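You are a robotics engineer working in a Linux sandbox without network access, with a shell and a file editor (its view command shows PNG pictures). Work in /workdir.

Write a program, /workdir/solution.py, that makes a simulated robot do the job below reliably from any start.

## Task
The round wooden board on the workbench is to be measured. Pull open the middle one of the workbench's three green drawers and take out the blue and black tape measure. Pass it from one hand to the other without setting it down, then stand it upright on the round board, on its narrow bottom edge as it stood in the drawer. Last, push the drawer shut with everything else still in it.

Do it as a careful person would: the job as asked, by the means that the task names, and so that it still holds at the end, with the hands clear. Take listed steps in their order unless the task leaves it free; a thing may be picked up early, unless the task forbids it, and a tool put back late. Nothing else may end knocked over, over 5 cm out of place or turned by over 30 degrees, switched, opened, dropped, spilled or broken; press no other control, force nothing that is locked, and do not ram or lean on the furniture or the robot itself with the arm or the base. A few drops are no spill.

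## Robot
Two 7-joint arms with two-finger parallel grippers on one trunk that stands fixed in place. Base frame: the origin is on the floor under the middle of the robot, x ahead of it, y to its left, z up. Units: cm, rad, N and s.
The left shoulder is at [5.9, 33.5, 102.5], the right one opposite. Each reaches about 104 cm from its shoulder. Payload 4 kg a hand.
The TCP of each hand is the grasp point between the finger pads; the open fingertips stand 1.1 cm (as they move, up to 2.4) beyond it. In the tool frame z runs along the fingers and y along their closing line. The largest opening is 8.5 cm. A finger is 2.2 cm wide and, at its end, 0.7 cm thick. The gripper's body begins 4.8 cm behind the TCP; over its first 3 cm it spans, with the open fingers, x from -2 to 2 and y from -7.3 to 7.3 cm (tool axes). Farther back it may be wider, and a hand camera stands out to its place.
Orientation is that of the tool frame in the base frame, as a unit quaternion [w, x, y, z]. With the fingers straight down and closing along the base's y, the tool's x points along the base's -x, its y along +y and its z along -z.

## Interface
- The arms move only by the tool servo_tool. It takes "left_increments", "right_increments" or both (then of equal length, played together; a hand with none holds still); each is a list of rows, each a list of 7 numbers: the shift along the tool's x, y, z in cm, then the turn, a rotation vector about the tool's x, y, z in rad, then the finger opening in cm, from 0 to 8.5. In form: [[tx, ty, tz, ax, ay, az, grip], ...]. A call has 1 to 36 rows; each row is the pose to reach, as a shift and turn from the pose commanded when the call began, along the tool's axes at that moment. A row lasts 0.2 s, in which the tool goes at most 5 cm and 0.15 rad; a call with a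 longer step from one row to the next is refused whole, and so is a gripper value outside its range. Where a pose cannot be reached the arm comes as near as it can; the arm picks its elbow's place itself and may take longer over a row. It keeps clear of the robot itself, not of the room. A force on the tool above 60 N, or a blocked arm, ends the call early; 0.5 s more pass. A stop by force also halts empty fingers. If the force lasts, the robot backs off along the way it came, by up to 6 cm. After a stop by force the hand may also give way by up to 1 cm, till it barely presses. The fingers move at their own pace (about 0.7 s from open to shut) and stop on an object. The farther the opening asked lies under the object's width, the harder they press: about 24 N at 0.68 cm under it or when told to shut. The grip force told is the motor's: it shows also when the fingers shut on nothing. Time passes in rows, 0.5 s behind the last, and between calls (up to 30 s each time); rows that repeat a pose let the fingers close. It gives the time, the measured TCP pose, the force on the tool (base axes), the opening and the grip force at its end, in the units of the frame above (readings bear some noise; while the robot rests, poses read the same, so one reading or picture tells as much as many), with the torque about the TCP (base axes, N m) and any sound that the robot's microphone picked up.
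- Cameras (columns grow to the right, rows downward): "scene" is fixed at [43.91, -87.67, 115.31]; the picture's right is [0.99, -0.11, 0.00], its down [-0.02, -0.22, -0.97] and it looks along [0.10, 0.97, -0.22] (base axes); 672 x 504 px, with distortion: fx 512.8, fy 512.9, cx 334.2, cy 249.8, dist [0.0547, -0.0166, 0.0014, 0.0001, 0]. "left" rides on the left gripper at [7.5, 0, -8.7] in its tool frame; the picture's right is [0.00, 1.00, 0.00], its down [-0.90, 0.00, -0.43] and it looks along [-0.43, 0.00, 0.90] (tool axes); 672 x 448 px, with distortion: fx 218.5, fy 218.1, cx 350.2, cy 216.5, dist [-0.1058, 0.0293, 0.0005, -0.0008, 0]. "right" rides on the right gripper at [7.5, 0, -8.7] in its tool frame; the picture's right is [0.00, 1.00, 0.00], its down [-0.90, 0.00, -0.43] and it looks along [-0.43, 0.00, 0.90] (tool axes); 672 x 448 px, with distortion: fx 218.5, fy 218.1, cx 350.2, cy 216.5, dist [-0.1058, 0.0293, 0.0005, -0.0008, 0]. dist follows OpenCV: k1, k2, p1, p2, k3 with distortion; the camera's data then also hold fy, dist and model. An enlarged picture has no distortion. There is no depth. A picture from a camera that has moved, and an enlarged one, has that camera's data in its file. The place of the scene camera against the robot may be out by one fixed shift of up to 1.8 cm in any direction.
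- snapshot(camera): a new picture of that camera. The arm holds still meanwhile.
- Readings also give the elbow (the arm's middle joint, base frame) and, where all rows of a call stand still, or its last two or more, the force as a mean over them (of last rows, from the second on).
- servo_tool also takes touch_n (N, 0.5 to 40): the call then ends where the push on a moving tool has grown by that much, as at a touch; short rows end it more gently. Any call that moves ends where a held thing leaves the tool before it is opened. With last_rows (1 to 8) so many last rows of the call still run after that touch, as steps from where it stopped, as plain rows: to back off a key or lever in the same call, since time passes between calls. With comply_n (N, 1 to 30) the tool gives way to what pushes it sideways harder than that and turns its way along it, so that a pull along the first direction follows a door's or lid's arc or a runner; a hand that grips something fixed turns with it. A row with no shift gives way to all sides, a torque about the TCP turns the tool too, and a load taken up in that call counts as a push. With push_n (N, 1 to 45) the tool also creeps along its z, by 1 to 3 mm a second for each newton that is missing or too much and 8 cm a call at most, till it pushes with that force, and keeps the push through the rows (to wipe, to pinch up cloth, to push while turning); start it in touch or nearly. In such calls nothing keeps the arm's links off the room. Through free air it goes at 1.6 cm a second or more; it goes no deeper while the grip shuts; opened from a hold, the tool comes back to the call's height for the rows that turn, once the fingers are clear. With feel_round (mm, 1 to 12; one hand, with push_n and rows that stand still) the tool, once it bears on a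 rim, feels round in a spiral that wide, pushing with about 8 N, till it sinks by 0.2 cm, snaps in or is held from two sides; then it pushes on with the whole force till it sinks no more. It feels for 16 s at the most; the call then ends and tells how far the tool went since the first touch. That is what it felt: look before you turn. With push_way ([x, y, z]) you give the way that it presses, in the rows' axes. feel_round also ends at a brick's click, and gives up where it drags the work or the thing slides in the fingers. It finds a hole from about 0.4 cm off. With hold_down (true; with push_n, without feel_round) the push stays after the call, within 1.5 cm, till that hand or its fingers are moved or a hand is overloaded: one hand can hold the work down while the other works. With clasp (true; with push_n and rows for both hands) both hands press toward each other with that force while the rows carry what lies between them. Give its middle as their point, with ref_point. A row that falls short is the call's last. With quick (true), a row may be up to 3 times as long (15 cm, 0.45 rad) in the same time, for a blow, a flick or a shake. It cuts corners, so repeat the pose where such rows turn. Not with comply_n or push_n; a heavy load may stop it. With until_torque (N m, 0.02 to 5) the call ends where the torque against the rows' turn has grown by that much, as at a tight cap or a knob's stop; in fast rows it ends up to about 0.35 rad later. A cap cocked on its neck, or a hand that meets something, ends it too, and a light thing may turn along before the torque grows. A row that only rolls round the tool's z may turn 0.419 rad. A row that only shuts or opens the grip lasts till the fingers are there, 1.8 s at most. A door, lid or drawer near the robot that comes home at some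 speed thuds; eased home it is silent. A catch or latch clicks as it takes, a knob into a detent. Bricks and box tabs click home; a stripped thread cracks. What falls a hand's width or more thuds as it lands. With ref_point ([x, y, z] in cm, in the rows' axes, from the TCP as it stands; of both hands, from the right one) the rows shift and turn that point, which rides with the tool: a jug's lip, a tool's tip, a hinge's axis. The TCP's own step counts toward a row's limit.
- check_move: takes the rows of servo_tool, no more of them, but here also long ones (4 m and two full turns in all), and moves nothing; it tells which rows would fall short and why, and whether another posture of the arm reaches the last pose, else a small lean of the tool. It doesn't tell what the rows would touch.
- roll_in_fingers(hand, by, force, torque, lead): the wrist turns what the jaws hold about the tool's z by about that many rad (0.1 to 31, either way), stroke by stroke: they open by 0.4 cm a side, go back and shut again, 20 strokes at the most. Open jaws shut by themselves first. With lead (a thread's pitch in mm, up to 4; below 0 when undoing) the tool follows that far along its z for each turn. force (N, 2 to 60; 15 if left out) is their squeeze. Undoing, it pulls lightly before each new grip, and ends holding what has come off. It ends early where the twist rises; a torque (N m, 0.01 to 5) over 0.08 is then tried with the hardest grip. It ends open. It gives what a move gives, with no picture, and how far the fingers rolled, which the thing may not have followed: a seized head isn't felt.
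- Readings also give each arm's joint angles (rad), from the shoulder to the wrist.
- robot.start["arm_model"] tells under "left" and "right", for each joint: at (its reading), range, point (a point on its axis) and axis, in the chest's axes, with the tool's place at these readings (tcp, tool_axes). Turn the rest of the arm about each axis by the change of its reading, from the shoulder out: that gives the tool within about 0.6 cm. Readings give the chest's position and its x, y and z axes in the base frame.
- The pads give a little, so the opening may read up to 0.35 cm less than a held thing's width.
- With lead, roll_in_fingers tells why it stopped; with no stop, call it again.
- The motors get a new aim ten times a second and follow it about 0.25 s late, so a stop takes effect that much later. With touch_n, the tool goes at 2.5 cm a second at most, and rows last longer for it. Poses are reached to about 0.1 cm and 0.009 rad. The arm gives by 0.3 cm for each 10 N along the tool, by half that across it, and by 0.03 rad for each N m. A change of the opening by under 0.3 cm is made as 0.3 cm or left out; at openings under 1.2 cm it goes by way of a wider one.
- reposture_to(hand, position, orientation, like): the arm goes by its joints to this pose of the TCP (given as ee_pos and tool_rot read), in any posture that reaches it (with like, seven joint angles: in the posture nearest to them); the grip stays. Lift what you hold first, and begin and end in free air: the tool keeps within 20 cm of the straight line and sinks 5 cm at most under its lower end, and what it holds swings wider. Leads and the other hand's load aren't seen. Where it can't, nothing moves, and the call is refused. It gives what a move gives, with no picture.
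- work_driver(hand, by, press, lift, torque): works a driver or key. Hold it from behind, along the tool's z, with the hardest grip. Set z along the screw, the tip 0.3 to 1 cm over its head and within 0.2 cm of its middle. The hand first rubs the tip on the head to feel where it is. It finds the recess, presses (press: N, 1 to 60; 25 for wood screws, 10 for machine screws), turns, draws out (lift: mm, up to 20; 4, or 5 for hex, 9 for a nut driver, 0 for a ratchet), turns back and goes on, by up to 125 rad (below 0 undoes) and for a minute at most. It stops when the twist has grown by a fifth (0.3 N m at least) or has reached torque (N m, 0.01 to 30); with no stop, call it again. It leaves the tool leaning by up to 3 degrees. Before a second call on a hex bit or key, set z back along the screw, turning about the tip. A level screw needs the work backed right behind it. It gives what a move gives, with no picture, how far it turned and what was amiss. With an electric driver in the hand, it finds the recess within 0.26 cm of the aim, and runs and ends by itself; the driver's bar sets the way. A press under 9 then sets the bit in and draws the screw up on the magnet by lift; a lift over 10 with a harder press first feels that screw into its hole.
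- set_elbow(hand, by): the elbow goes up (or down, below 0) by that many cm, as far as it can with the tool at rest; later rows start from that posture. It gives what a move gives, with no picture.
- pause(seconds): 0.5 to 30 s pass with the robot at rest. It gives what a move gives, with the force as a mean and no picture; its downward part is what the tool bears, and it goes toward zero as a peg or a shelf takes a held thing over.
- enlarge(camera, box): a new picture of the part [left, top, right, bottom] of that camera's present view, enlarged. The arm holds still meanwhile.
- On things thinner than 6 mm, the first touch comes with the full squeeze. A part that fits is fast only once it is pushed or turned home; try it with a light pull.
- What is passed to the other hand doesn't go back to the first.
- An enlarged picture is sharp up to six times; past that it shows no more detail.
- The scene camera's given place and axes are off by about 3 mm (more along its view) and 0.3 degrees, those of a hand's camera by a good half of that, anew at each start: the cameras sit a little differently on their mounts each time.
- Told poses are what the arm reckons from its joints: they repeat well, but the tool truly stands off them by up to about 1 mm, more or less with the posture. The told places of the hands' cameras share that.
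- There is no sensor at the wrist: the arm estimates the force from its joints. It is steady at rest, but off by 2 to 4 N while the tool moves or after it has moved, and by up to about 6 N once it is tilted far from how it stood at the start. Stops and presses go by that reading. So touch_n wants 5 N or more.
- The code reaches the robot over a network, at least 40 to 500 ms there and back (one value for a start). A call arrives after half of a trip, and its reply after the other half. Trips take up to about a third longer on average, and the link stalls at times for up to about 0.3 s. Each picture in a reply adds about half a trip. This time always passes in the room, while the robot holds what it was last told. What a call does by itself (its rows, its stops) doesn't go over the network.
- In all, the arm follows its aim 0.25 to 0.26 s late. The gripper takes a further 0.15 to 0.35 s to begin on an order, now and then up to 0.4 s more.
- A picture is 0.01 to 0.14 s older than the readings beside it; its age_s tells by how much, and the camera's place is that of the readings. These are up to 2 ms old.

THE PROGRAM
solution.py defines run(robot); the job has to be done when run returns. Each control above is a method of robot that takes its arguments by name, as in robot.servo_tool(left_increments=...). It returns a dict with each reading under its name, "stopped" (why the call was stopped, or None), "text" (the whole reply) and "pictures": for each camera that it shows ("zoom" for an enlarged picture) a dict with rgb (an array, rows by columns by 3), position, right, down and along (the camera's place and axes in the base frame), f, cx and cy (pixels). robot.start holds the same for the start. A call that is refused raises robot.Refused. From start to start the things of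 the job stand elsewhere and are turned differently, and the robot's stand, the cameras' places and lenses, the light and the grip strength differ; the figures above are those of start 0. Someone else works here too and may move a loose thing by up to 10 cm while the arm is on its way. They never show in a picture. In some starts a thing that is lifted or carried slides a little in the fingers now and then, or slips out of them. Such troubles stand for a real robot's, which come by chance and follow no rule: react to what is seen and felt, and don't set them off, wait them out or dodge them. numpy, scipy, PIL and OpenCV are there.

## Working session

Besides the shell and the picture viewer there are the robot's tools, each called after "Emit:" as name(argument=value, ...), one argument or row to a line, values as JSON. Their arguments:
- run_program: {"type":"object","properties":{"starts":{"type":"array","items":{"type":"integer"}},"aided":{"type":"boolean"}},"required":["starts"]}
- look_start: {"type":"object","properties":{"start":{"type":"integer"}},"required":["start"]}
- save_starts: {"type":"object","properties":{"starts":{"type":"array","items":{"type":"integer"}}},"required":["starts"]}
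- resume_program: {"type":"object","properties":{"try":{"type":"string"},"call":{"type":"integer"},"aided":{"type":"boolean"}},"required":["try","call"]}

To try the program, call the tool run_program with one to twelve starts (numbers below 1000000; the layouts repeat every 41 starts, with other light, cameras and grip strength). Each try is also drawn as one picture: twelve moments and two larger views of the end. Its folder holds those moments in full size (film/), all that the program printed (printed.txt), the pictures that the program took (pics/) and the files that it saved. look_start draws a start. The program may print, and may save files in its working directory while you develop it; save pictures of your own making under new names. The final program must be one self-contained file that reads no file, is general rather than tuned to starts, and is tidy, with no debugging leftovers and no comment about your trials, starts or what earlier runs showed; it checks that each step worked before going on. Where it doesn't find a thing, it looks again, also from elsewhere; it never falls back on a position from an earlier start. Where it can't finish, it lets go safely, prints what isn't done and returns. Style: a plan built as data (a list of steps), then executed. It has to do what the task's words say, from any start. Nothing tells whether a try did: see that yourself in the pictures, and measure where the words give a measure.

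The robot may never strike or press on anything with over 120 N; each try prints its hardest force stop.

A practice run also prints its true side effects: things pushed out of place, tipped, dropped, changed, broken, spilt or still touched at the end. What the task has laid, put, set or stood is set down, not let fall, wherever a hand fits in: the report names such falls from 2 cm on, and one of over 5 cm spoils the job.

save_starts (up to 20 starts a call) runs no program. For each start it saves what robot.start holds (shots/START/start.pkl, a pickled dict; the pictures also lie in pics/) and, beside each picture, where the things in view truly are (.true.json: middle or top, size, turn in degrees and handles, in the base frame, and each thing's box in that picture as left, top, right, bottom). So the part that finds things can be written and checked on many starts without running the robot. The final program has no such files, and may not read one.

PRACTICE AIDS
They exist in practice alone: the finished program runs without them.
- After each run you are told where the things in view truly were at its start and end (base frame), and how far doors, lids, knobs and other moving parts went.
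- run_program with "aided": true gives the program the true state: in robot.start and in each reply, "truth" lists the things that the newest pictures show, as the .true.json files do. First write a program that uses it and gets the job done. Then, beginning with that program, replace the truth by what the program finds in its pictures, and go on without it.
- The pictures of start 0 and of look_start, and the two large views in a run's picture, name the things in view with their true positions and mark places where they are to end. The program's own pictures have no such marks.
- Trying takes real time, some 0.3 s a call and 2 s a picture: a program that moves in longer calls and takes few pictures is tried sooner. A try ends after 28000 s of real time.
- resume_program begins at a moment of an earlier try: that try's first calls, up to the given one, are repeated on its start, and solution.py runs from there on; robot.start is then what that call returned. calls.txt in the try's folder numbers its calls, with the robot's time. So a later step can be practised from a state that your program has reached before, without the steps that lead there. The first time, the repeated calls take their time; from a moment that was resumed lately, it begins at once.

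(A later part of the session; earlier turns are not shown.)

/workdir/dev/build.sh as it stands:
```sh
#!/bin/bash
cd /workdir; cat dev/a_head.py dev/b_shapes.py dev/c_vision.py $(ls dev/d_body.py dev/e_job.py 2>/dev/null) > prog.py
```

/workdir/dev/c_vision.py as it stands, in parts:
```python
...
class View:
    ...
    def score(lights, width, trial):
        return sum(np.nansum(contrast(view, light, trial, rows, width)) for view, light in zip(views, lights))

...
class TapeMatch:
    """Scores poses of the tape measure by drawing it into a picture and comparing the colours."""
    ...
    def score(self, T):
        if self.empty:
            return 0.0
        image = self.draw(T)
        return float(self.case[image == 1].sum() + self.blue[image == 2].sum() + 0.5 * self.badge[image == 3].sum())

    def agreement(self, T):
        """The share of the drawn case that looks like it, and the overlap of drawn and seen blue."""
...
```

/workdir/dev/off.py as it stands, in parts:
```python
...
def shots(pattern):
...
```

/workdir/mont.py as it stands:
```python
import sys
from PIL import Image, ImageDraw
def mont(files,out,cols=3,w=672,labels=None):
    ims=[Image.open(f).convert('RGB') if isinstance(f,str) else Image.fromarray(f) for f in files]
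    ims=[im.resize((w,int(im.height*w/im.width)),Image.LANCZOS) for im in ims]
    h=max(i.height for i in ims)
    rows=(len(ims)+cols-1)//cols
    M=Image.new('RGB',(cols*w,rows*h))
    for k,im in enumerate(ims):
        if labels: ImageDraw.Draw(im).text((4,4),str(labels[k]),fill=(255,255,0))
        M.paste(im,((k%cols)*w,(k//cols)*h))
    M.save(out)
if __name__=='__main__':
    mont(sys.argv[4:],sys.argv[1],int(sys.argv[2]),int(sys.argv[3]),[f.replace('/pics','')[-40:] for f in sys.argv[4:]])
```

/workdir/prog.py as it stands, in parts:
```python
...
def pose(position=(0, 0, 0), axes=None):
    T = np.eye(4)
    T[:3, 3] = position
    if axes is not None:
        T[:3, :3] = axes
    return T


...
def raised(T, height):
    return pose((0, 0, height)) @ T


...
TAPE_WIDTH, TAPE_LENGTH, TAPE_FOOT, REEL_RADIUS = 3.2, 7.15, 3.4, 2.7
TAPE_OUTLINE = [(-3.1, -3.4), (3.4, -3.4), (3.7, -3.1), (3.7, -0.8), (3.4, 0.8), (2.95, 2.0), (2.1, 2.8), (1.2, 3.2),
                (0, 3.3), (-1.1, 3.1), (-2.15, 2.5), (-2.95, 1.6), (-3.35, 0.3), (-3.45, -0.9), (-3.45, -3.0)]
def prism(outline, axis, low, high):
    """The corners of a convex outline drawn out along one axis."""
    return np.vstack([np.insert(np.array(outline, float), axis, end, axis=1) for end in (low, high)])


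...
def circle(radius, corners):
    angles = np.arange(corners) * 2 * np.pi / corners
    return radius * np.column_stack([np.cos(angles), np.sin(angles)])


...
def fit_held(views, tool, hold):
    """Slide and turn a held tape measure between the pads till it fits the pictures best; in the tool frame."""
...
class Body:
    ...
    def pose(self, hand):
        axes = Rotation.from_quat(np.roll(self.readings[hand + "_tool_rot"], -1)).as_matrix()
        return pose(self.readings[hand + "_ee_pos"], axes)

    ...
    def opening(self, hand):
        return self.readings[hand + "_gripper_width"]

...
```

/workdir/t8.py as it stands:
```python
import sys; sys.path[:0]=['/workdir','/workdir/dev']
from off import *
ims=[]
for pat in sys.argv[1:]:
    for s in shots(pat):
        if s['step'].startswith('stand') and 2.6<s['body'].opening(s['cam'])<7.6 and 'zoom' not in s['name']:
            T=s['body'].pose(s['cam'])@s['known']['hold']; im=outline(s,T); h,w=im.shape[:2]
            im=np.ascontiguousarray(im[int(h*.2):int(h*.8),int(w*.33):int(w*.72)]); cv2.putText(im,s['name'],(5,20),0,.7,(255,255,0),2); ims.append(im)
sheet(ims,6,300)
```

```bash
cd /workdir; grep -v "^    " runs/022_start13/log.txt | cut -c1-260 | sed -n 1,200p | tail -60; echo; grep "^    " runs/022_start13/log.txt | sed -n '88,112p' | cut -c1-140
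```

```text
[0 0s] == find the workbench
[0 0s] == find the round board
[2 4s] see_board True 0.5 [ 64.88 -77.55  87.  ] err [ 0.42 -0.05]
[2 4s] == pull the middle drawer open
[16 44s] see_drawer True s=28.31 err [-0.28  0.2 ]
[16 44s] see_tape [12.46  9.28 72.  ] 131 up=1 err [ 0.13  0.16 -0.1 ] yaw 2 tilt 0/1
[16 44s] == open it as far as is needed
[16 44s] == take the tape measure out
[19 53s] see_tape [12.28  9.32 72.  ] 130 up=1 err [-0.02  0.05 -0.1 ] yaw 1 tilt 0/1
[25 68s] == pass it to the other hand
[27 75s] serv left stopped in row 24 (left hand): the held thing left the tool; the commanded pose is now the measured one
[28 76s] == pass it to the other hand
[34 90s] see_board True 0.4 [ 63.18 -75.85  87.  ] 
[34 90s] see_tape [41.13 24.76 88.4 ] -96 up=1 
[38 105s] see_tape [41.04 24.86 88.4 ] -92 up=1 
[43 118s] INJECT [('pass', 1, 0)] at [12.69 24.73 96.4 ]
[51 133s] serv right stopped in row 21 (right hand): the force on the tool changed by as much as was asked; the commanded pose now lies on the row's line, as far along as the tool got
[56 140s] see_board False 0.4 [ 63.18 -75.85  87.  ] 
[56 140s] see_tape [36.03 25.1  88.4 ] -8 up=1 
[60 156s] see_tape [36.2  25.05 88.4 ] -10 up=1 
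[70 178s] see_hold moved [-0.03  0.08  1.67]  prior 
[76 192s] == stand it on the round board
[81 204s] see_board True 0.15 [ 65.16 -77.27  87.  ] err [ 0.14 -0.33]
[83 207s] see_board True 0.04 [ 79.3  -83.51  87.  ] err [-0.9   0.21]
[85 209s] see_board True 0.15 [ 84.67 -84.93  87.  ] err [-0.87 -0.17]
[86 211s] serv right heard: thud, thud
[87 211s] see_board True 0.04 [ 96.54 -91.73  87.  ] err [ 0.56 -1.27]
[87 211s] == stand it on the round board
[88 213s] == stand it on the round board
[89 214s] == stand it on the round board
[90 216s] == stand it on the round board
[91 217s] == stand it on the round board
[98 233s] serv right stopped in row 14 (right hand): the force on the tool changed by as much as was asked; the commanded pose now lies on the row's line, as far along as the tool got
[104 240s] see_board True 0.4 [ 94.   -90.31  87.  ] err [ 3.2  -2.69]
[104 240s] see_tape NONE
[108 250s] see_board False 0.4 [ 94.   -90.31  87.  ] err [ 3.2  -2.69]
[108 250s] see_tape [35.07 -4.98 88.4 ] 72 up=1 err [ 0.39 -0.19  0.  ] yaw 4 tilt 0/103

    101 serv r p=[ 44.97 -49.75  90.94] w=4.85,6.04 G=0.0 F=[2.1 0.9 0.6] q=[-0.72  0.55  0.4   2.2   1.79 -1.16 -0.48]
    102 serv r p=[ 40.84 -52.07 100.65] w=4.85,8.51 G=0.0 F=[-0.5 -0.3  0.1] q=[-0.77  0.31  0.48  2.09  2.06 -1.3  -0.78]
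    105 repo r p=[ 43.74 -47.97 100.73] w=4.85,8.51 G=0.0 F=[ 0.4 -3.2 -1.5] q=[-0.07  0.41  0.95  1.77  2.35 -1.45 -0.41]
    106 repo r p=[ 46.59 -42.25 109.08] w=4.85,8.51 G=0.2 F=[-0.7 -2.2  0.2] q=[ 0.65  0.51  1.45  1.45  2.63 -1.62 -0.03]
```

```bash
cd /workdir; export OMP_NUM_THREADS=1 OPENBLAS_NUM_THREADS=1; bash dev/build.sh; python3 t8.py 022_start13 022_start24 013_start48 022_start5; cat dev/off.py
```

```text
import sys,pickle,glob,os,time,json
sys.path[:0]=['/workdir','/workdir/dev']
from prog import *
import viz
from PIL import Image
np.set_printoptions(precision=2,suppress=True,linewidth=200)
_W={}
def wood(d,bench):
    if bench is None: return {}
    if d not in _W:
        _W[d]={}
        for h in HANDS:
            pic=json.load(open(f'{d}/pics/000_{h}.json')); pic['rgb']=np.array(Image.open(f'{d}/pics/000_{h}.png').convert('RGB'))
            v=View(pic,h,None); T=pose(v.place,v.axes.T)@inv(CAMERA); v.hide(carry(T,p) for p in fingers(8.5).parts+PALM.parts[:1]); _W[d][h]=bench_warmth(v,bench)
    return _W[d]
def shots(pattern):
    for d in sorted(glob.glob('/workdir/runs/'+pattern)):
        if not os.path.exists(d+'/shots.pkl'): continue
        S=pickle.load(open(d+'/shots.pkl','rb')); F=[f for f in sorted(glob.glob(d+'/pics/*.png')) if '/000_' not in f]
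        for s,f in zip(S,F):
            s['file']=f; s['name']=f.split('runs/')[1].replace('/pics','')[:-4]; s['pic']['rgb']=np.array(Image.open(f).convert('RGB'))
            b=Body.__new__(Body); b.readings=s['readings']; s['body']=b; b.wood=wood(d,s['known'].get('bench')); s['view']=b.view(s['pic'],s['cam'])
            j=Job.__new__(Job); j.body=b; j.hold=j.tape=None; vars(j).update(s['known']); s['job']=j
            s['true']=lambda n,s=s: next((t for k,t in s['truth'].items() if n in k),None)
            yield s
def sheet(ims,cols=4,w=500):
    fs=[]
    for k,im in enumerate(ims):
        fs.append(f'/tmp/v{k}.png'); cv2.imwrite(fs[-1],im[...,::-1] if im.ndim==3 else im)
    os.system(f'cd /workdir; python3 mont.py m.png {cols} {w} '+' '.join(fs))
def outline(s,T,im=None,col=(0,255,0),sc=2):
    P=carry(T,CASE); n=len(P)//2; B=carry(T,BUTTON); m=len(B)//2
    return viz.draw(s['pic'],[(P[k+o],P[(k+1)%n+o]) for o in (0,n) for k in range(n)]+[(B[k+o],B[(k+1)%m+o]) for o in (0,m) for k in range(m)],col=col,im=im,s=sc)
```

View /workdir/m.png

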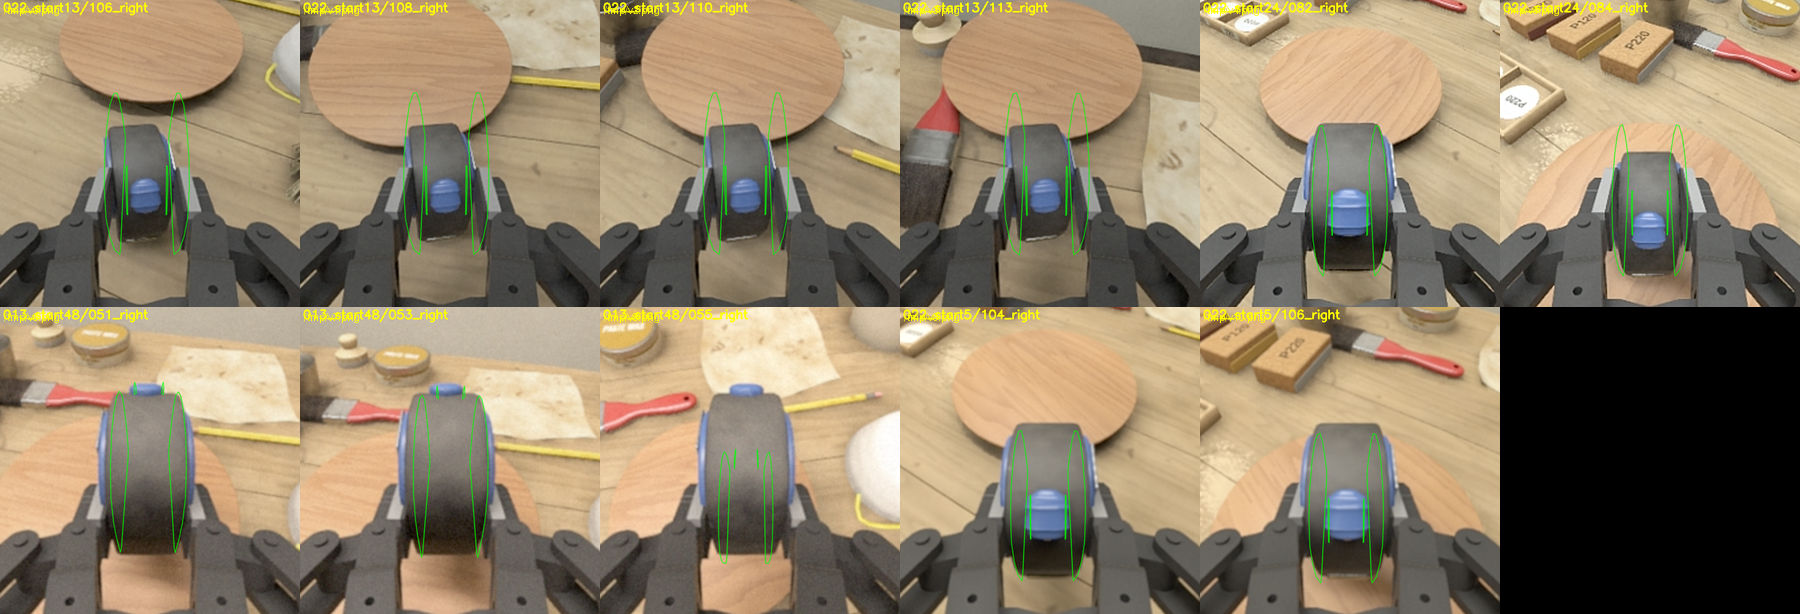

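```bash
cd /workdir; grep "^    " runs/022_start13/log.txt | awk '$1>=68 && $1<=101' | cut -c1-100; ls runs/022_start13/pics | tail -20
```

```text
    68 serv r p=[ 55.21 -45.54  98.08] w=3.2,8.51 G=0.0 F=[ 0.6 -1.  -0.9] q=[-0.32  0.68  0.75  2. 
    71 serv l p=[ 64.43 -34.31  94.21] w=3.2,8.51 G=24.3 F=[ 1.8 -4.2 -1.5] q=[ 0.67  1.13  0.07  0.
    72 serv r p=[ 60.12 -42.05  94.91] w=3.2,6.04 G=0.2 F=[-0.2 -0.5  0.4] q=[-0.24  0.78  0.68  1.9
    73 serv r p=[ 64.25 -38.52  92.53] w=3.2,6.04 G=0.1 F=[-0.5 -0.3  1.5] q=[-0.17  0.83  0.62  1.9
    74 serv r p=[ 64.29 -38.54  92.53] w=3.2,3.2 G=25.2 F=[-0.9 -0.6  2. ] q=[-0.17  0.83  0.62  1.9
    75 serv l p=[ 64.4  -34.3   94.33] w=4.85,3.2 G=0.1 F=[ 0.7 -2.2  1.6] q=[ 0.67  1.13  0.07  0.7
    76 serv l p=[ 63.02 -26.68  98.97] w=4.85,3.2 G=0.0 F=[ 0.6 -4.7  1.4] q=[ 0.57  0.93  0.02  1.0
    77 repo l p=[61.79  3.86 98.1 ] w=4.85,3.2 G=0.1 F=[ 1.2 -1.1 -1.8] q=[ 0.8   0.7   0.82  1.3   
    78 repo l p=[ 43.94  33.48 110.11] w=4.85,3.2 G=0.0 F=[ 0.7  0.3 -0.5] q=[ 1.02  0.44  1.58  1.5
    79 serv r p=[ 64.3  -38.51  92.45] w=4.85,3.2 G=24.6 F=[-0.2 -0.6  1.6] q=[-0.16  0.83  0.62  1.
    80 serv r p=[ 46.26 -69.19  92.6 ] w=4.85,3.33 G=24.6 F=[1.4 1.2 6.3] q=[-0.44  0.59  0.79  2.29
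    82 serv r p=[ 63.19 -76.12  92.62] w=4.85,3.33 G=24.9 F=[-2.1  0.6  4.9] q=[-0.22  0.76  0.67  1
    84 serv r p=[ 67.9  -79.57  92.61] w=4.85,3.27 G=24.8 F=[-2.8  0.2  7. ] q=[-0.5   0.85  0.51  1
    86 serv r p=[ 82.96 -83.87  92.58] w=4.85,3.27 G=24.4 F=[-2.4 -0.7  5.5] q=[-0.31  1.2   0.88  0
    88 serv r p=[ 82.97 -83.87  92.57] w=4.85,3.27 G=25.0 F=[-2.8 -0.6  5.4] q=[-0.31  1.2   0.88  0
    89 serv r p=[ 82.98 -83.87  92.57] w=4.85,3.27 G=24.6 F=[-2.8 -0.6  5.2] q=[-0.31  1.2   0.88  0
    90 serv r p=[ 82.98 -83.87  92.57] w=4.85,3.27 G=24.9 F=[-2.7 -0.7  5.3] q=[-0.31  1.2   0.88  0
    91 serv r p=[ 82.99 -83.87  92.57] w=4.85,3.27 G=25.0 F=[-2.6 -0.6  5.3] q=[-0.31  1.2   0.88  0
    92 serv r p=[ 82.99 -83.87  92.57] w=4.85,3.27 G=24.6 F=[-2.6 -0.8  5.3] q=[-0.31  1.2   0.88  0
    93 serv r p=[ 83.   -83.87  92.57] w=4.85,3.27 G=25.3 F=[-2.4 -0.7  5.2] q=[-0.31  1.2   0.88  0
    94 serv r p=[ 49.96 -48.5   91.62] w=4.85,3.2 G=24.3 F=[ 3.5 -8.5 27.9] q=[-0.65  0.58  0.35  2.
    95 serv r p=[ 49.89 -48.5   91.6 ] w=4.85,3.2 G=25.1 F=[ 2.6 -8.3 28.1] q=[-0.65  0.58  0.35  2.
    96 serv r p=[ 49.1  -47.85  90.13] w=4.85,3.2 G=24.8 F=[-3.9 -4.7 24.6] q=[-0.65  0.59  0.35  2.
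    97 serv r p=[ 49.08 -47.7   88.94] w=4.85,3.2 G=24.8 F=[-3.4 -2.6 12.9] q=[-0.65  0.62  0.35  2.
    98 serv r p=[ 49.01 -47.66  87.34] w=4.85,3.2 G=25.0 F=[-2.  -2.3  5.2] q=[-0.65  0.66  0.34  2.
    99 serv r p=[ 49.03 -47.57  87.35] w=4.85,3.2 G=25.5 F=[-1.3 -1.8  3.7] q=[-0.64  0.66  0.34  2.
    100 serv r p=[ 49.02 -47.5   87.28] w=4.85,6.04 G=0.0 F=[-0.1 -1.3  2.6] q=[-0.64  0.65  0.34  2
    101 serv r p=[ 44.97 -49.75  90.94] w=4.85,6.04 G=0.0 F=[2.1 0.9 0.6] q=[-0.72  0.55  0.4   2.2 
092_right.json
092_right.png
093_left.json
093_left.png
106_right.json
106_right.png
108_right.json
108_right.png
110_right.json
110_right.png
113_right.json
113_right.png
131_right.json
131_right.png
132_zoom.json
132_zoom.png
136_right.json
136_right.png
137_zoom.json
137_zoom.png
```

```bash
cd /workdir; export OMP_NUM_THREADS=1 OPENBLAS_NUM_THREADS=1; cat > t11.py <<'E'
import sys; sys.path[:0]=['/workdir','/workdir/dev']
from off import *
for pat in sys.argv[1:]:
    for s in shots(pat):
        if s['step'].startswith('stand') and 2.6<s['body'].opening(s['cam'])<7.6 and 'zoom' not in s['name']:
            tool=s['body'].pose(s['cam']); H=s['known']['hold']; P=tool@H
            m=TapeMatch(s['view'],P[:3,3])
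            print(s['name'],f"w={s['body'].opening(s['cam'])} Fz={s['readings'][s['cam']+'_force'][2]}",np.array(m.agreement(P)),[round(m.score(raised(P,-d))) for d in (0,.5,1,1.5,2,2.6,3.2,4,4.6)],flush=True)
E
python3 t11.py '022_*' '018_*' '016_*' '015_*' 013_start48
```

```text
022_start13/106_right w=3.33 Fz=6.3 [0.68 0.55] [1027, 1237, 1330, 1217, 1153, 1035, 920, 638, 491]
022_start13/108_right w=3.33 Fz=4.9 [0.59 0.55] [584, 858, 1076, 1192, 1200, 1079, 960, 695, 570]
022_start13/110_right w=3.27 Fz=7.0 [0.58 0.54] [554, 844, 1047, 1175, 1182, 1071, 952, 673, 514]
022_start13/113_right w=3.27 Fz=5.5 [0.56 0.53] [468, 773, 960, 1105, 1057, 990, 884, 590, 437]
022_start24/082_right w=3.2 Fz=0.2 [0.96 0.85] [3618, 3135, 2692, 2295, 1938, 1549, 1195, 782, 517]
022_start24/084_right w=3.2 Fz=1.7 [0.71 0.51] [1234, 1630, 1959, 2180, 2459, 2472, 2262, 1864, 1592]
022_start26/112_left w=3.19 Fz=0.5 [0.99 0.64] [2903, 2645, 2246, 2000, 1841, 1717, 1600, 1466, 1381]
022_start26/114_left w=3.19 Fz=0.3 [0.99 0.66] [2935, 2594, 2237, 1973, 1846, 1707, 1584, 1434, 1340]
022_start3/087_right w=3.2 Fz=-1.3 [0.96 0.79] [2768, 2807, 2674, 2490, 2359, 2218, 2030, 1800, 1643]
022_start3/089_right w=3.2 Fz=-0.2 [0.97 0.8 ] [2881, 2867, 2709, 2499, 2384, 2170, 2006, 1807, 1593]
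022_start5/104_right w=3.2 Fz=-1.8 [0.91 0.78] [3523, 3122, 2559, 2110, 1778, 1360, 1057, 594, 332]
022_start5/106_right w=3.2 Fz=-3.0 [0.87 0.72] [3169, 2715, 2225, 1838, 1543, 1077, 759, 378, 77]
022_start9/087_right w=3.2 Fz=-1.4 [0.91 0.71] [2685, 2771, 2409, 2094, 1824, 1425, 1160, 770, 517]
022_start9/089_right w=3.2 Fz=-2.5 [0.92 0.75] [2822, 2821, 2489, 2097, 1822, 1472, 1136, 758, 487]
018_start1/104_right w=3.2 Fz=-0.7 [0.93 0.79] [3407, 2862, 2503, 2025, 1687, 1269, 963, 536, 253]
018_start1/106_right w=3.2 Fz=-2.2 [0.91 0.78] [3334, 2743, 2410, 1934, 1607, 1206, 906, 454, 214]
018_start2/136_right w=3.19 Fz=-3.9 [0.88 0.68] [3444, 3557, 3109, 2527, 1878, 1319, 819, 308, -8]
018_start2/138_right w=3.19 Fz=-4.5 [0.89 0.69] [3572, 3716, 3147, 2545, 1880, 1324, 826, 315, -19]
018_start3/085_right w=3.2 Fz=-2.1 [0.95 0.8 ] [3095, 2929, 2732, 2549, 2345, 2173, 2016, 1813, 1611]
018_start3/087_right w=3.2 Fz=-0.5 [0.94 0.83] [3026, 2893, 2769, 2575, 2349, 2231, 2029, 1769, 1634]
018_start5/079_right w=3.2 Fz=-3.3 [0.89 0.77] [3552, 3249, 2901, 2374, 2032, 1599, 1249, 870, 585]
018_start5/081_right w=3.2 Fz=-2.7 [0.85 0.62] [2907, 2955, 2853, 2595, 2461, 2043, 1727, 1327, 1024]
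018_start6/054_right w=3.19 Fz=-2.7 [0.92 0.75] [3612, 3537, 2819, 2188, 1584, 1003, 529, -32, -229]
018_start9/079_right w=3.2 Fz=-2.4 [0.95 0.74] [3131, 2764, 2217, 1668, 1219, 728, 357, -72, -63]
018_start9/081_right w=3.2 Fz=-2.0 [0.92 0.69] [3005, 2568, 2048, 1619, 1113, 632, 260, -66, -54]
016_start10282/091_right w=3.19 Fz=-4.3 [0.93 0.81] [3886, 3440, 2576, 2103, 1460, 971, 571, 34, -108]
016_start10282/093_right w=3.19 Fz=-1.9 [0.94 0.82] [3988, 3424, 2716, 2162, 1554, 1048, 649, 169, -65]
016_start1033/072_right w=3.2 Fz=-2.2 [0.92 0.79] [3876, 3556, 2694, 2045, 1536, 960, 488, -18, -192]
016_start1033/074_right w=3.2 Fz=-4.0 [0.92 0.78] [3898, 3671, 2895, 2271, 1657, 1094, 615, 109, -83]
016_start1053/077_right w=3.2 Fz=-3.2 [0.98 0.22] [2728, 2947, 2616, 2407, 2274, 2132, 1986, 1789, 1692]
016_start1053/079_right w=3.2 Fz=-5.4 [0.98 0.29] [2860, 2991, 2646, 2442, 2306, 2144, 2012, 1834, 1689]
016_start32/088_right w=3.2 Fz=-4.4 [0.92 0.81] [3781, 3158, 2550, 1986, 1578, 1063, 706, 243, 20]
016_start32/090_right w=3.2 Fz=-3.0 [0.92 0.8 ] [3806, 3200, 2543, 2068, 1567, 1117, 739, 301, 33]
016_start34/111_right w=3.21 Fz=-4.0 [0.95 0.43] [2440, 2789, 2651, 2352, 2103, 1912, 1760, 1591, 1440]
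016_start34/113_right w=3.21 Fz=-4.2 [0.96 0.43] [2443, 2825, 2650, 2348, 2108, 1913, 1780, 1588, 1461]
016_start38/065_right w=3.2 Fz=-2.8 [0.99 0.55] [3107, 2722, 2397, 2244, 2085, 1964, 1810, 1649, 1518]
016_start38/068_right w=3.2 Fz=-3.3 [0.99 0.56] [3143, 2727, 2417, 2267, 2110, 1943, 1825, 1648, 1535]
016_start38/070_right w=3.2 Fz=-2.2 [0.99 0.55] [3128, 2729, 2399, 2232, 2113, 1945, 1812, 1644, 1537]
016_start38/072_right w=3.2 Fz=-2.8 [0.99 0.49] [3065, 2639, 2361, 2194, 2041, 1918, 1763, 1612, 1484]
016_start38/078_right w=3.2 Fz=-2.8 [0.99 0.51] [3114, 2718, 2408, 2227, 2106, 1939, 1817, 1631, 1516]
016_start39/057_right w=3.2 Fz=-5.8 [0.98 0.42] [3110, 2887, 2486, 2226, 2033, 1843, 1632, 1440, 1287]
016_start39/059_right w=3.2 Fz=-3.8 [0.98 0.43] [3185, 2912, 2513, 2276, 2089, 1881, 1679, 1498, 1345]
016_start40/059_right w=3.18 Fz=-7.0 [0.89 0.69] [3287, 3310, 2883, 2380, 1917, 1434, 1025, 572, 252]
016_start40/062_right w=3.18 Fz=-6.1 [0.89 0.7 ] [3362, 3351, 2930, 2434, 1948, 1469, 1001, 535, 270]
016_start73/087_right w=3.2 Fz=-1.7 [0.87 0.65] [3466, 3498, 3216, 2510, 1963, 1353, 835, 245, -81]
016_start73/089_right w=3.2 Fz=-2.0 [0.88 0.66] [3555, 3597, 3162, 2602, 1939, 1374, 847, 290, -64]
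015_start22/071_right w=3.19 Fz=-2.0 [0.89 0.73] [3207, 3114, 2776, 2359, 2046, 1637, 1293, 886, 653]
015_start22/074_right w=3.19 Fz=-2.5 [0.91 0.78] [3409, 3143, 2815, 2364, 1987, 1630, 1290, 873, 612]
015_start28/075_right w=3.2 Fz=-2.8 [0.99 0.49] [2768, 2490, 2184, 2056, 1908, 1783, 1651, 1509, 1372]
015_start28/077_right w=3.2 Fz=-1.8 [0.99 0.46] [2709, 2426, 2151, 2022, 1880, 1757, 1625, 1482, 1352]
015_start29/062_right w=3.19 Fz=-1.9 [0.99 0.48] [3166, 2799, 2512, 2316, 2125, 1924, 1748, 1597, 1465]
015_start29/065_right w=3.19 Fz=-2.0 [0.98 0.48] [3185, 2826, 2546, 2356, 2157, 1985, 1829, 1659, 1523]
015_start30/055_right w=3.2 Fz=-1.3 [0.93 0.8 ] [3643, 2793, 2071, 1480, 892, 343, 13, 57, 132]
015_start30/058_right w=3.2 Fz=-2.0 [0.94 0.83] [3769, 3110, 2322, 1680, 1063, 574, 111, 136, 164]
015_start31/059_right w=3.2 Fz=1.0 [0.99 0.62] [3073, 2713, 2353, 2156, 2028, 1844, 1700, 1553, 1412]
015_start31/062_right w=3.2 Fz=-0.6 [0.99 0.63] [3077, 2760, 2349, 2181, 2029, 1870, 1733, 1562, 1443]
015_start32/119_right w=3.2 Fz=-4.6 [0.89 0.67] [3182, 3675, 3126, 2448, 1881, 1275, 747, 170, -55]
015_start32/121_right w=3.2 Fz=-2.4 [0.88 0.67] [3150, 3683, 3244, 2434, 1888, 1303, 803, 189, -12]
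015_start33/060_right w=3.2 Fz=-4.3 [0.81 0.52] [2414, 2861, 2995, 2963, 2573, 2193, 1799, 1260, 929]
015_start33/063_right w=3.2 Fz=-1.5 [0.82 0.53] [2505, 2953, 2994, 2978, 2609, 2194, 1813, 1231, 929]
015_start35/056_left w=3.21 Fz=-1.5 [0.97 0.45] [2775, 2297, 2053, 1854, 1684, 1499, 1342, 1148, 1033]
015_start35/059_left w=3.21 Fz=-3.6 [0.98 0.43] [2825, 2316, 2083, 1881, 1710, 1526, 1374, 1172, 1063]
015_start36/070_right w=3.19 Fz=-4.6 [0.99 0.61] [3098, 2683, 2327, 2165, 2009, 1872, 1735, 1578, 1456]
015_start36/072_right w=3.19 Fz=-5.0 [0.99 0.65] [3181, 2748, 2386, 2197, 2063, 1917, 1795, 1616, 1486]
015_start37/053_right w=3.2 Fz=-4.4 [0.98 0.42] [3099, 2830, 2603, 2445, 2309, 2119, 1913, 1727, 1602]
015_start37/056_right w=3.2 Fz=-6.3 [0.98 0.42] [3175, 2850, 2584, 2450, 2316, 2123, 1945, 1749, 1616]
015_start55/060_right w=3.2 Fz=-2.3 [0.95 0.77] [3903, 3534, 2697, 1944, 1340, 732, 149, 3, 15]
015_start55/063_right w=3.2 Fz=-2.9 [0.95 0.76] [3988, 3467, 2635, 1874, 1296, 630, 104, 68, 94]
013_start48/051_right w=3.18 Fz=-1.1 [0.98 0.28] [3200, 3112, 2715, 2479, 2214, 1977, 1786, 1549, 1388]
013_start48/053_right w=3.18 Fz=-1.1 [0.99 0.43] [3394, 2919, 2580, 2354, 2121, 1905, 1633, 1386, 1205]
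013_start48/055_right w=3.18 Fz=0.0 [0.95 0.  ] [2277, 2133, 1997, 1863, 1756, 1600, 1516, 1363, 1265]
```

```bash
cd /workdir; export OMP_NUM_THREADS=1 OPENBLAS_NUM_THREADS=1; (python3 t10.py '022_*' '018_*' 013_start48 > /tmp/a.txt & python3 t10.py '016_*' '015_*' '014_*' > /tmp/b.txt; wait); sort -rn /tmp/a.txt /tmp/b.txt | head -16 | cut -c1-170; cat /tmp/a.txt /tmp/b.txt | wc -l; grep -h "see_hold" runs/01[5-9]*/log.txt runs/02*/log.txt | cut -c1-60 | sed 's/^[^]]*] //' | awk '{print}' | sort | uniq -c | sort -rn | head -3
```

```text
4.8 013_start48/055_right dz 4.7 turn 8 [0.99 0.49] 5661 2277 err [-0.1  0.1  0.5] prior [-1.   0.3 -4.3] tilt 15
4.1 022_start13/108_right dz -4.0 turn 0 [0.93 0.72] 1705 584 err [-0.4 -0.2  0.7] prior [-1.2  0.3  4.7] tilt 6
4.0 022_start13/110_right dz -3.8 turn 1 [0.93 0.74] 1717 554 err [-0.2 -0.4  0.8] prior [-1.2 -0.   4.7] tilt 6
3.8 022_start13/113_right dz -3.7 turn 0 [0.93 0.73] 1646 468 err [-0.4 -0.2  0.9] prior [-1.2  0.3  4.6] tilt 5
2.7 022_start24/084_right dz -2.7 turn 2 [0.95 0.89] 2567 1234 err [0.1 0.1 0.4] prior [-0.1  0.   3. ] tilt 0
1.5 022_start13/106_right dz -1.4 turn 5 [0.77 0.7 ] 1690 1027 err [-0.7 -0.2  3.3] prior [-1.2 -0.   4.7] tilt 6
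1.4 014_start52/057_right dz 0.9 turn 4 [0.97 0.81] 4242 3123 err [-0.4 -0.4  0.9] prior [0.7 0.1 0.1] tilt 1
1.3 018_start2/136_right dz 0.8 turn 3 [0.87 0.78] 3810 3444 err [-0.7 -0.3  0.5] prior [ 0.3 -0.  -0.2] tilt 2
1.3 014_start52/060_right dz 0.8 turn 3 [0.96 0.8 ] 4135 3036 err [-0.3 -0.3  0.8] prior [0.7 0.1 0. ] tilt 1
1.1 018_start5/079_right dz 0.9 turn 2 [0.9  0.85] 4054 3552 err [-0.4 -0.1  1. ] prior [0.2 0.2 0.1] tilt 2
1.1 014_start20/057_right dz 0.5 turn 3 [0.97 0.58] 3301 2990 err [-0.5 -0.4  0.7] prior [0.2 0.2 0.1] tilt 2
0.8 018_start5/081_right dz 0.5 turn 1 [0.91 0.86] 3799 2907 err [-0.3 -0.1  0.9] prior [0.3 0.2 0.4] tilt 5
0.8 016_start73/087_right dz 0.7 turn 6 [0.96 0.84] 4233 3466 
0.8 016_start40/062_right dz 0.5 turn 2 [0.94 0.76] 3777 3362 
0.8 016_start40/059_right dz 0.5 turn 2 [0.93 0.76] 3688 3287 
0.8 015_start33/063_right dz 0.3 turn 1 [0.95 0.82] 3790 2505 err [-0.4 -0.1  0.5] prior [0.4 0.2 0.2] tilt 4
89
      1 see_hold moved [0.8  0.41 1.09] err [-0.39  0.04 -
      1 see_hold moved [0.4  0.39 4.14] err [ 0.    0.08 -
      1 see_hold moved [0.39 0.37 2.43] err [-0.19 -0.01 
```

```bash
cd /workdir; export OMP_NUM_THREADS=1 OPENBLAS_NUM_THREADS=1; cat > t12.py <<'E'
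import sys; sys.path[:0]=['/workdir','/workdir/dev']
from off import *
import prog
w,r=map(float,sys.argv[1].split(','))
prog.CASE=prism(TAPE_OUTLINE,1,-w,w); prog.REELS={side: prism(circle(REEL_RADIUS, 20), 1, w * side, r * side) for side in (-1, 1)}
E=[]
for pat in sys.argv[2:]:
    for s in shots(pat):
        if s['step'].startswith('stand') and 2.6<s['body'].opening(s['cam'])<7.6 and 'zoom' not in s['name'] and s['true']('tape'):
            tool=s['body'].pose(s['cam']); H=s['known']['hold']; F=fit_held([s['view']],tool,H); T=tool@F; P=tool@H; t=s['true']('tape')
            m=TapeMatch(s['view'],P[:3,3]); e=T[:3,3]-t['centre']; E.append((s['name'],e[2],(T-P)[2,3],m.agreement(T)[0]))
z=np.array([e[1] for e in E]); print(sys.argv[1],len(z),'mean',z.mean().round(2),'sd',z.std().round(2),'pcts',np.percentile(z,[0,10,50,90,100]),[(n,round(a,1),round(b,1),round(c,2)) for n,a,b,c in E if b<-.7 or abs(a)>.8])
E
(python3 t12.py 1.5,1.62 '022_*' '018_*' '014_*' & python3 t12.py 1.55,1.65 '022_*' '018_*' '014_*'; wait; python3 t12.py 1.4,1.55 '022_*' '018_*' '014_*' & python3 t12.py 1.5,1.56 '022_*' '018_*' '014_*'; wait) | sed 's/np.float64//g'
```

```text
1.5,1.62 37 mean 0.29 sd 0.57 pcts [-0.42 -0.22  0.13  0.83  2.77] [('022_start13/106_right', (2.8), (-1.9), 0.76), ('022_start13/108_right', (0.7), (-4.0), 0.92), ('022_start13/110_right', (0.8), (-3.8), 0.92), ('022_start13/113_right', (1.1), (-3.6), 0.91), ('022_start24/084_right', (0.1), (-2.9), 0.95), ('022_start9/089_right', (-0.4), (-0.8), 0.91), ('014_start52/057_right', (0.9), (0.8), 0.97), ('014_start52/060_right', (0.8), (0.8), 0.96), ('014_start56/059_right', (-0.3), (-0.8), 0.92)]
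1.55,1.65 37 mean 0.26 sd 0.55 pcts [-0.31 -0.22  0.13  0.84  2.62] [('022_start13/106_right', (2.6), (-2.1), 0.76), ('022_start13/108_right', (0.8), (-3.8), 0.91), ('022_start13/110_right', (0.7), (-4.0), 0.92), ('022_start13/113_right', (1.1), (-3.5), 0.91), ('022_start24/084_right', (-0.2), (-3.2), 0.95), ('018_start5/079_right', (0.9), (0.8), 0.9), ('014_start52/057_right', (0.9), (0.8), 0.96)]
1.5,1.56 37 mean 0.28 sd 0.56 pcts [-0.36 -0.19  0.13  0.8   2.78] [('022_start13/106_right', (2.8), (-1.9), 0.76), ('022_start13/108_right', (0.7), (-4.0), 0.93), ('022_start13/110_right', (0.6), (-4.0), 0.93), ('022_start13/113_right', (1.1), (-3.6), 0.92), ('022_start24/084_right', (0.1), (-2.9), 0.95), ('022_start9/089_right', (-0.4), (-0.7), 0.91), ('014_start52/057_right', (0.9), (0.8), 0.97), ('014_start52/060_right', (0.8), (0.8), 0.96)]
1.4,1.55 37 mean 0.42 sd 0.59 pcts [-0.21 -0.08  0.35  0.91  3.27] [('022_start13/106_right', (3.3), (-1.4), 0.77), ('022_start13/108_right', (0.7), (-4.0), 0.93), ('022_start13/110_right', (0.8), (-3.8), 0.93), ('022_start13/113_right', (0.9), (-3.7), 0.93), ('022_start24/084_right', (0.4), (-2.7), 0.95), ('018_start5/079_right', (1.0), (0.9), 0.9), ('018_start5/081_right', (0.9), (0.5), 0.91), ('014_start52/057_right', (0.9), (0.9), 0.97), ('014_start52/060_right', (0.8), (0.8), 0.96)]
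```

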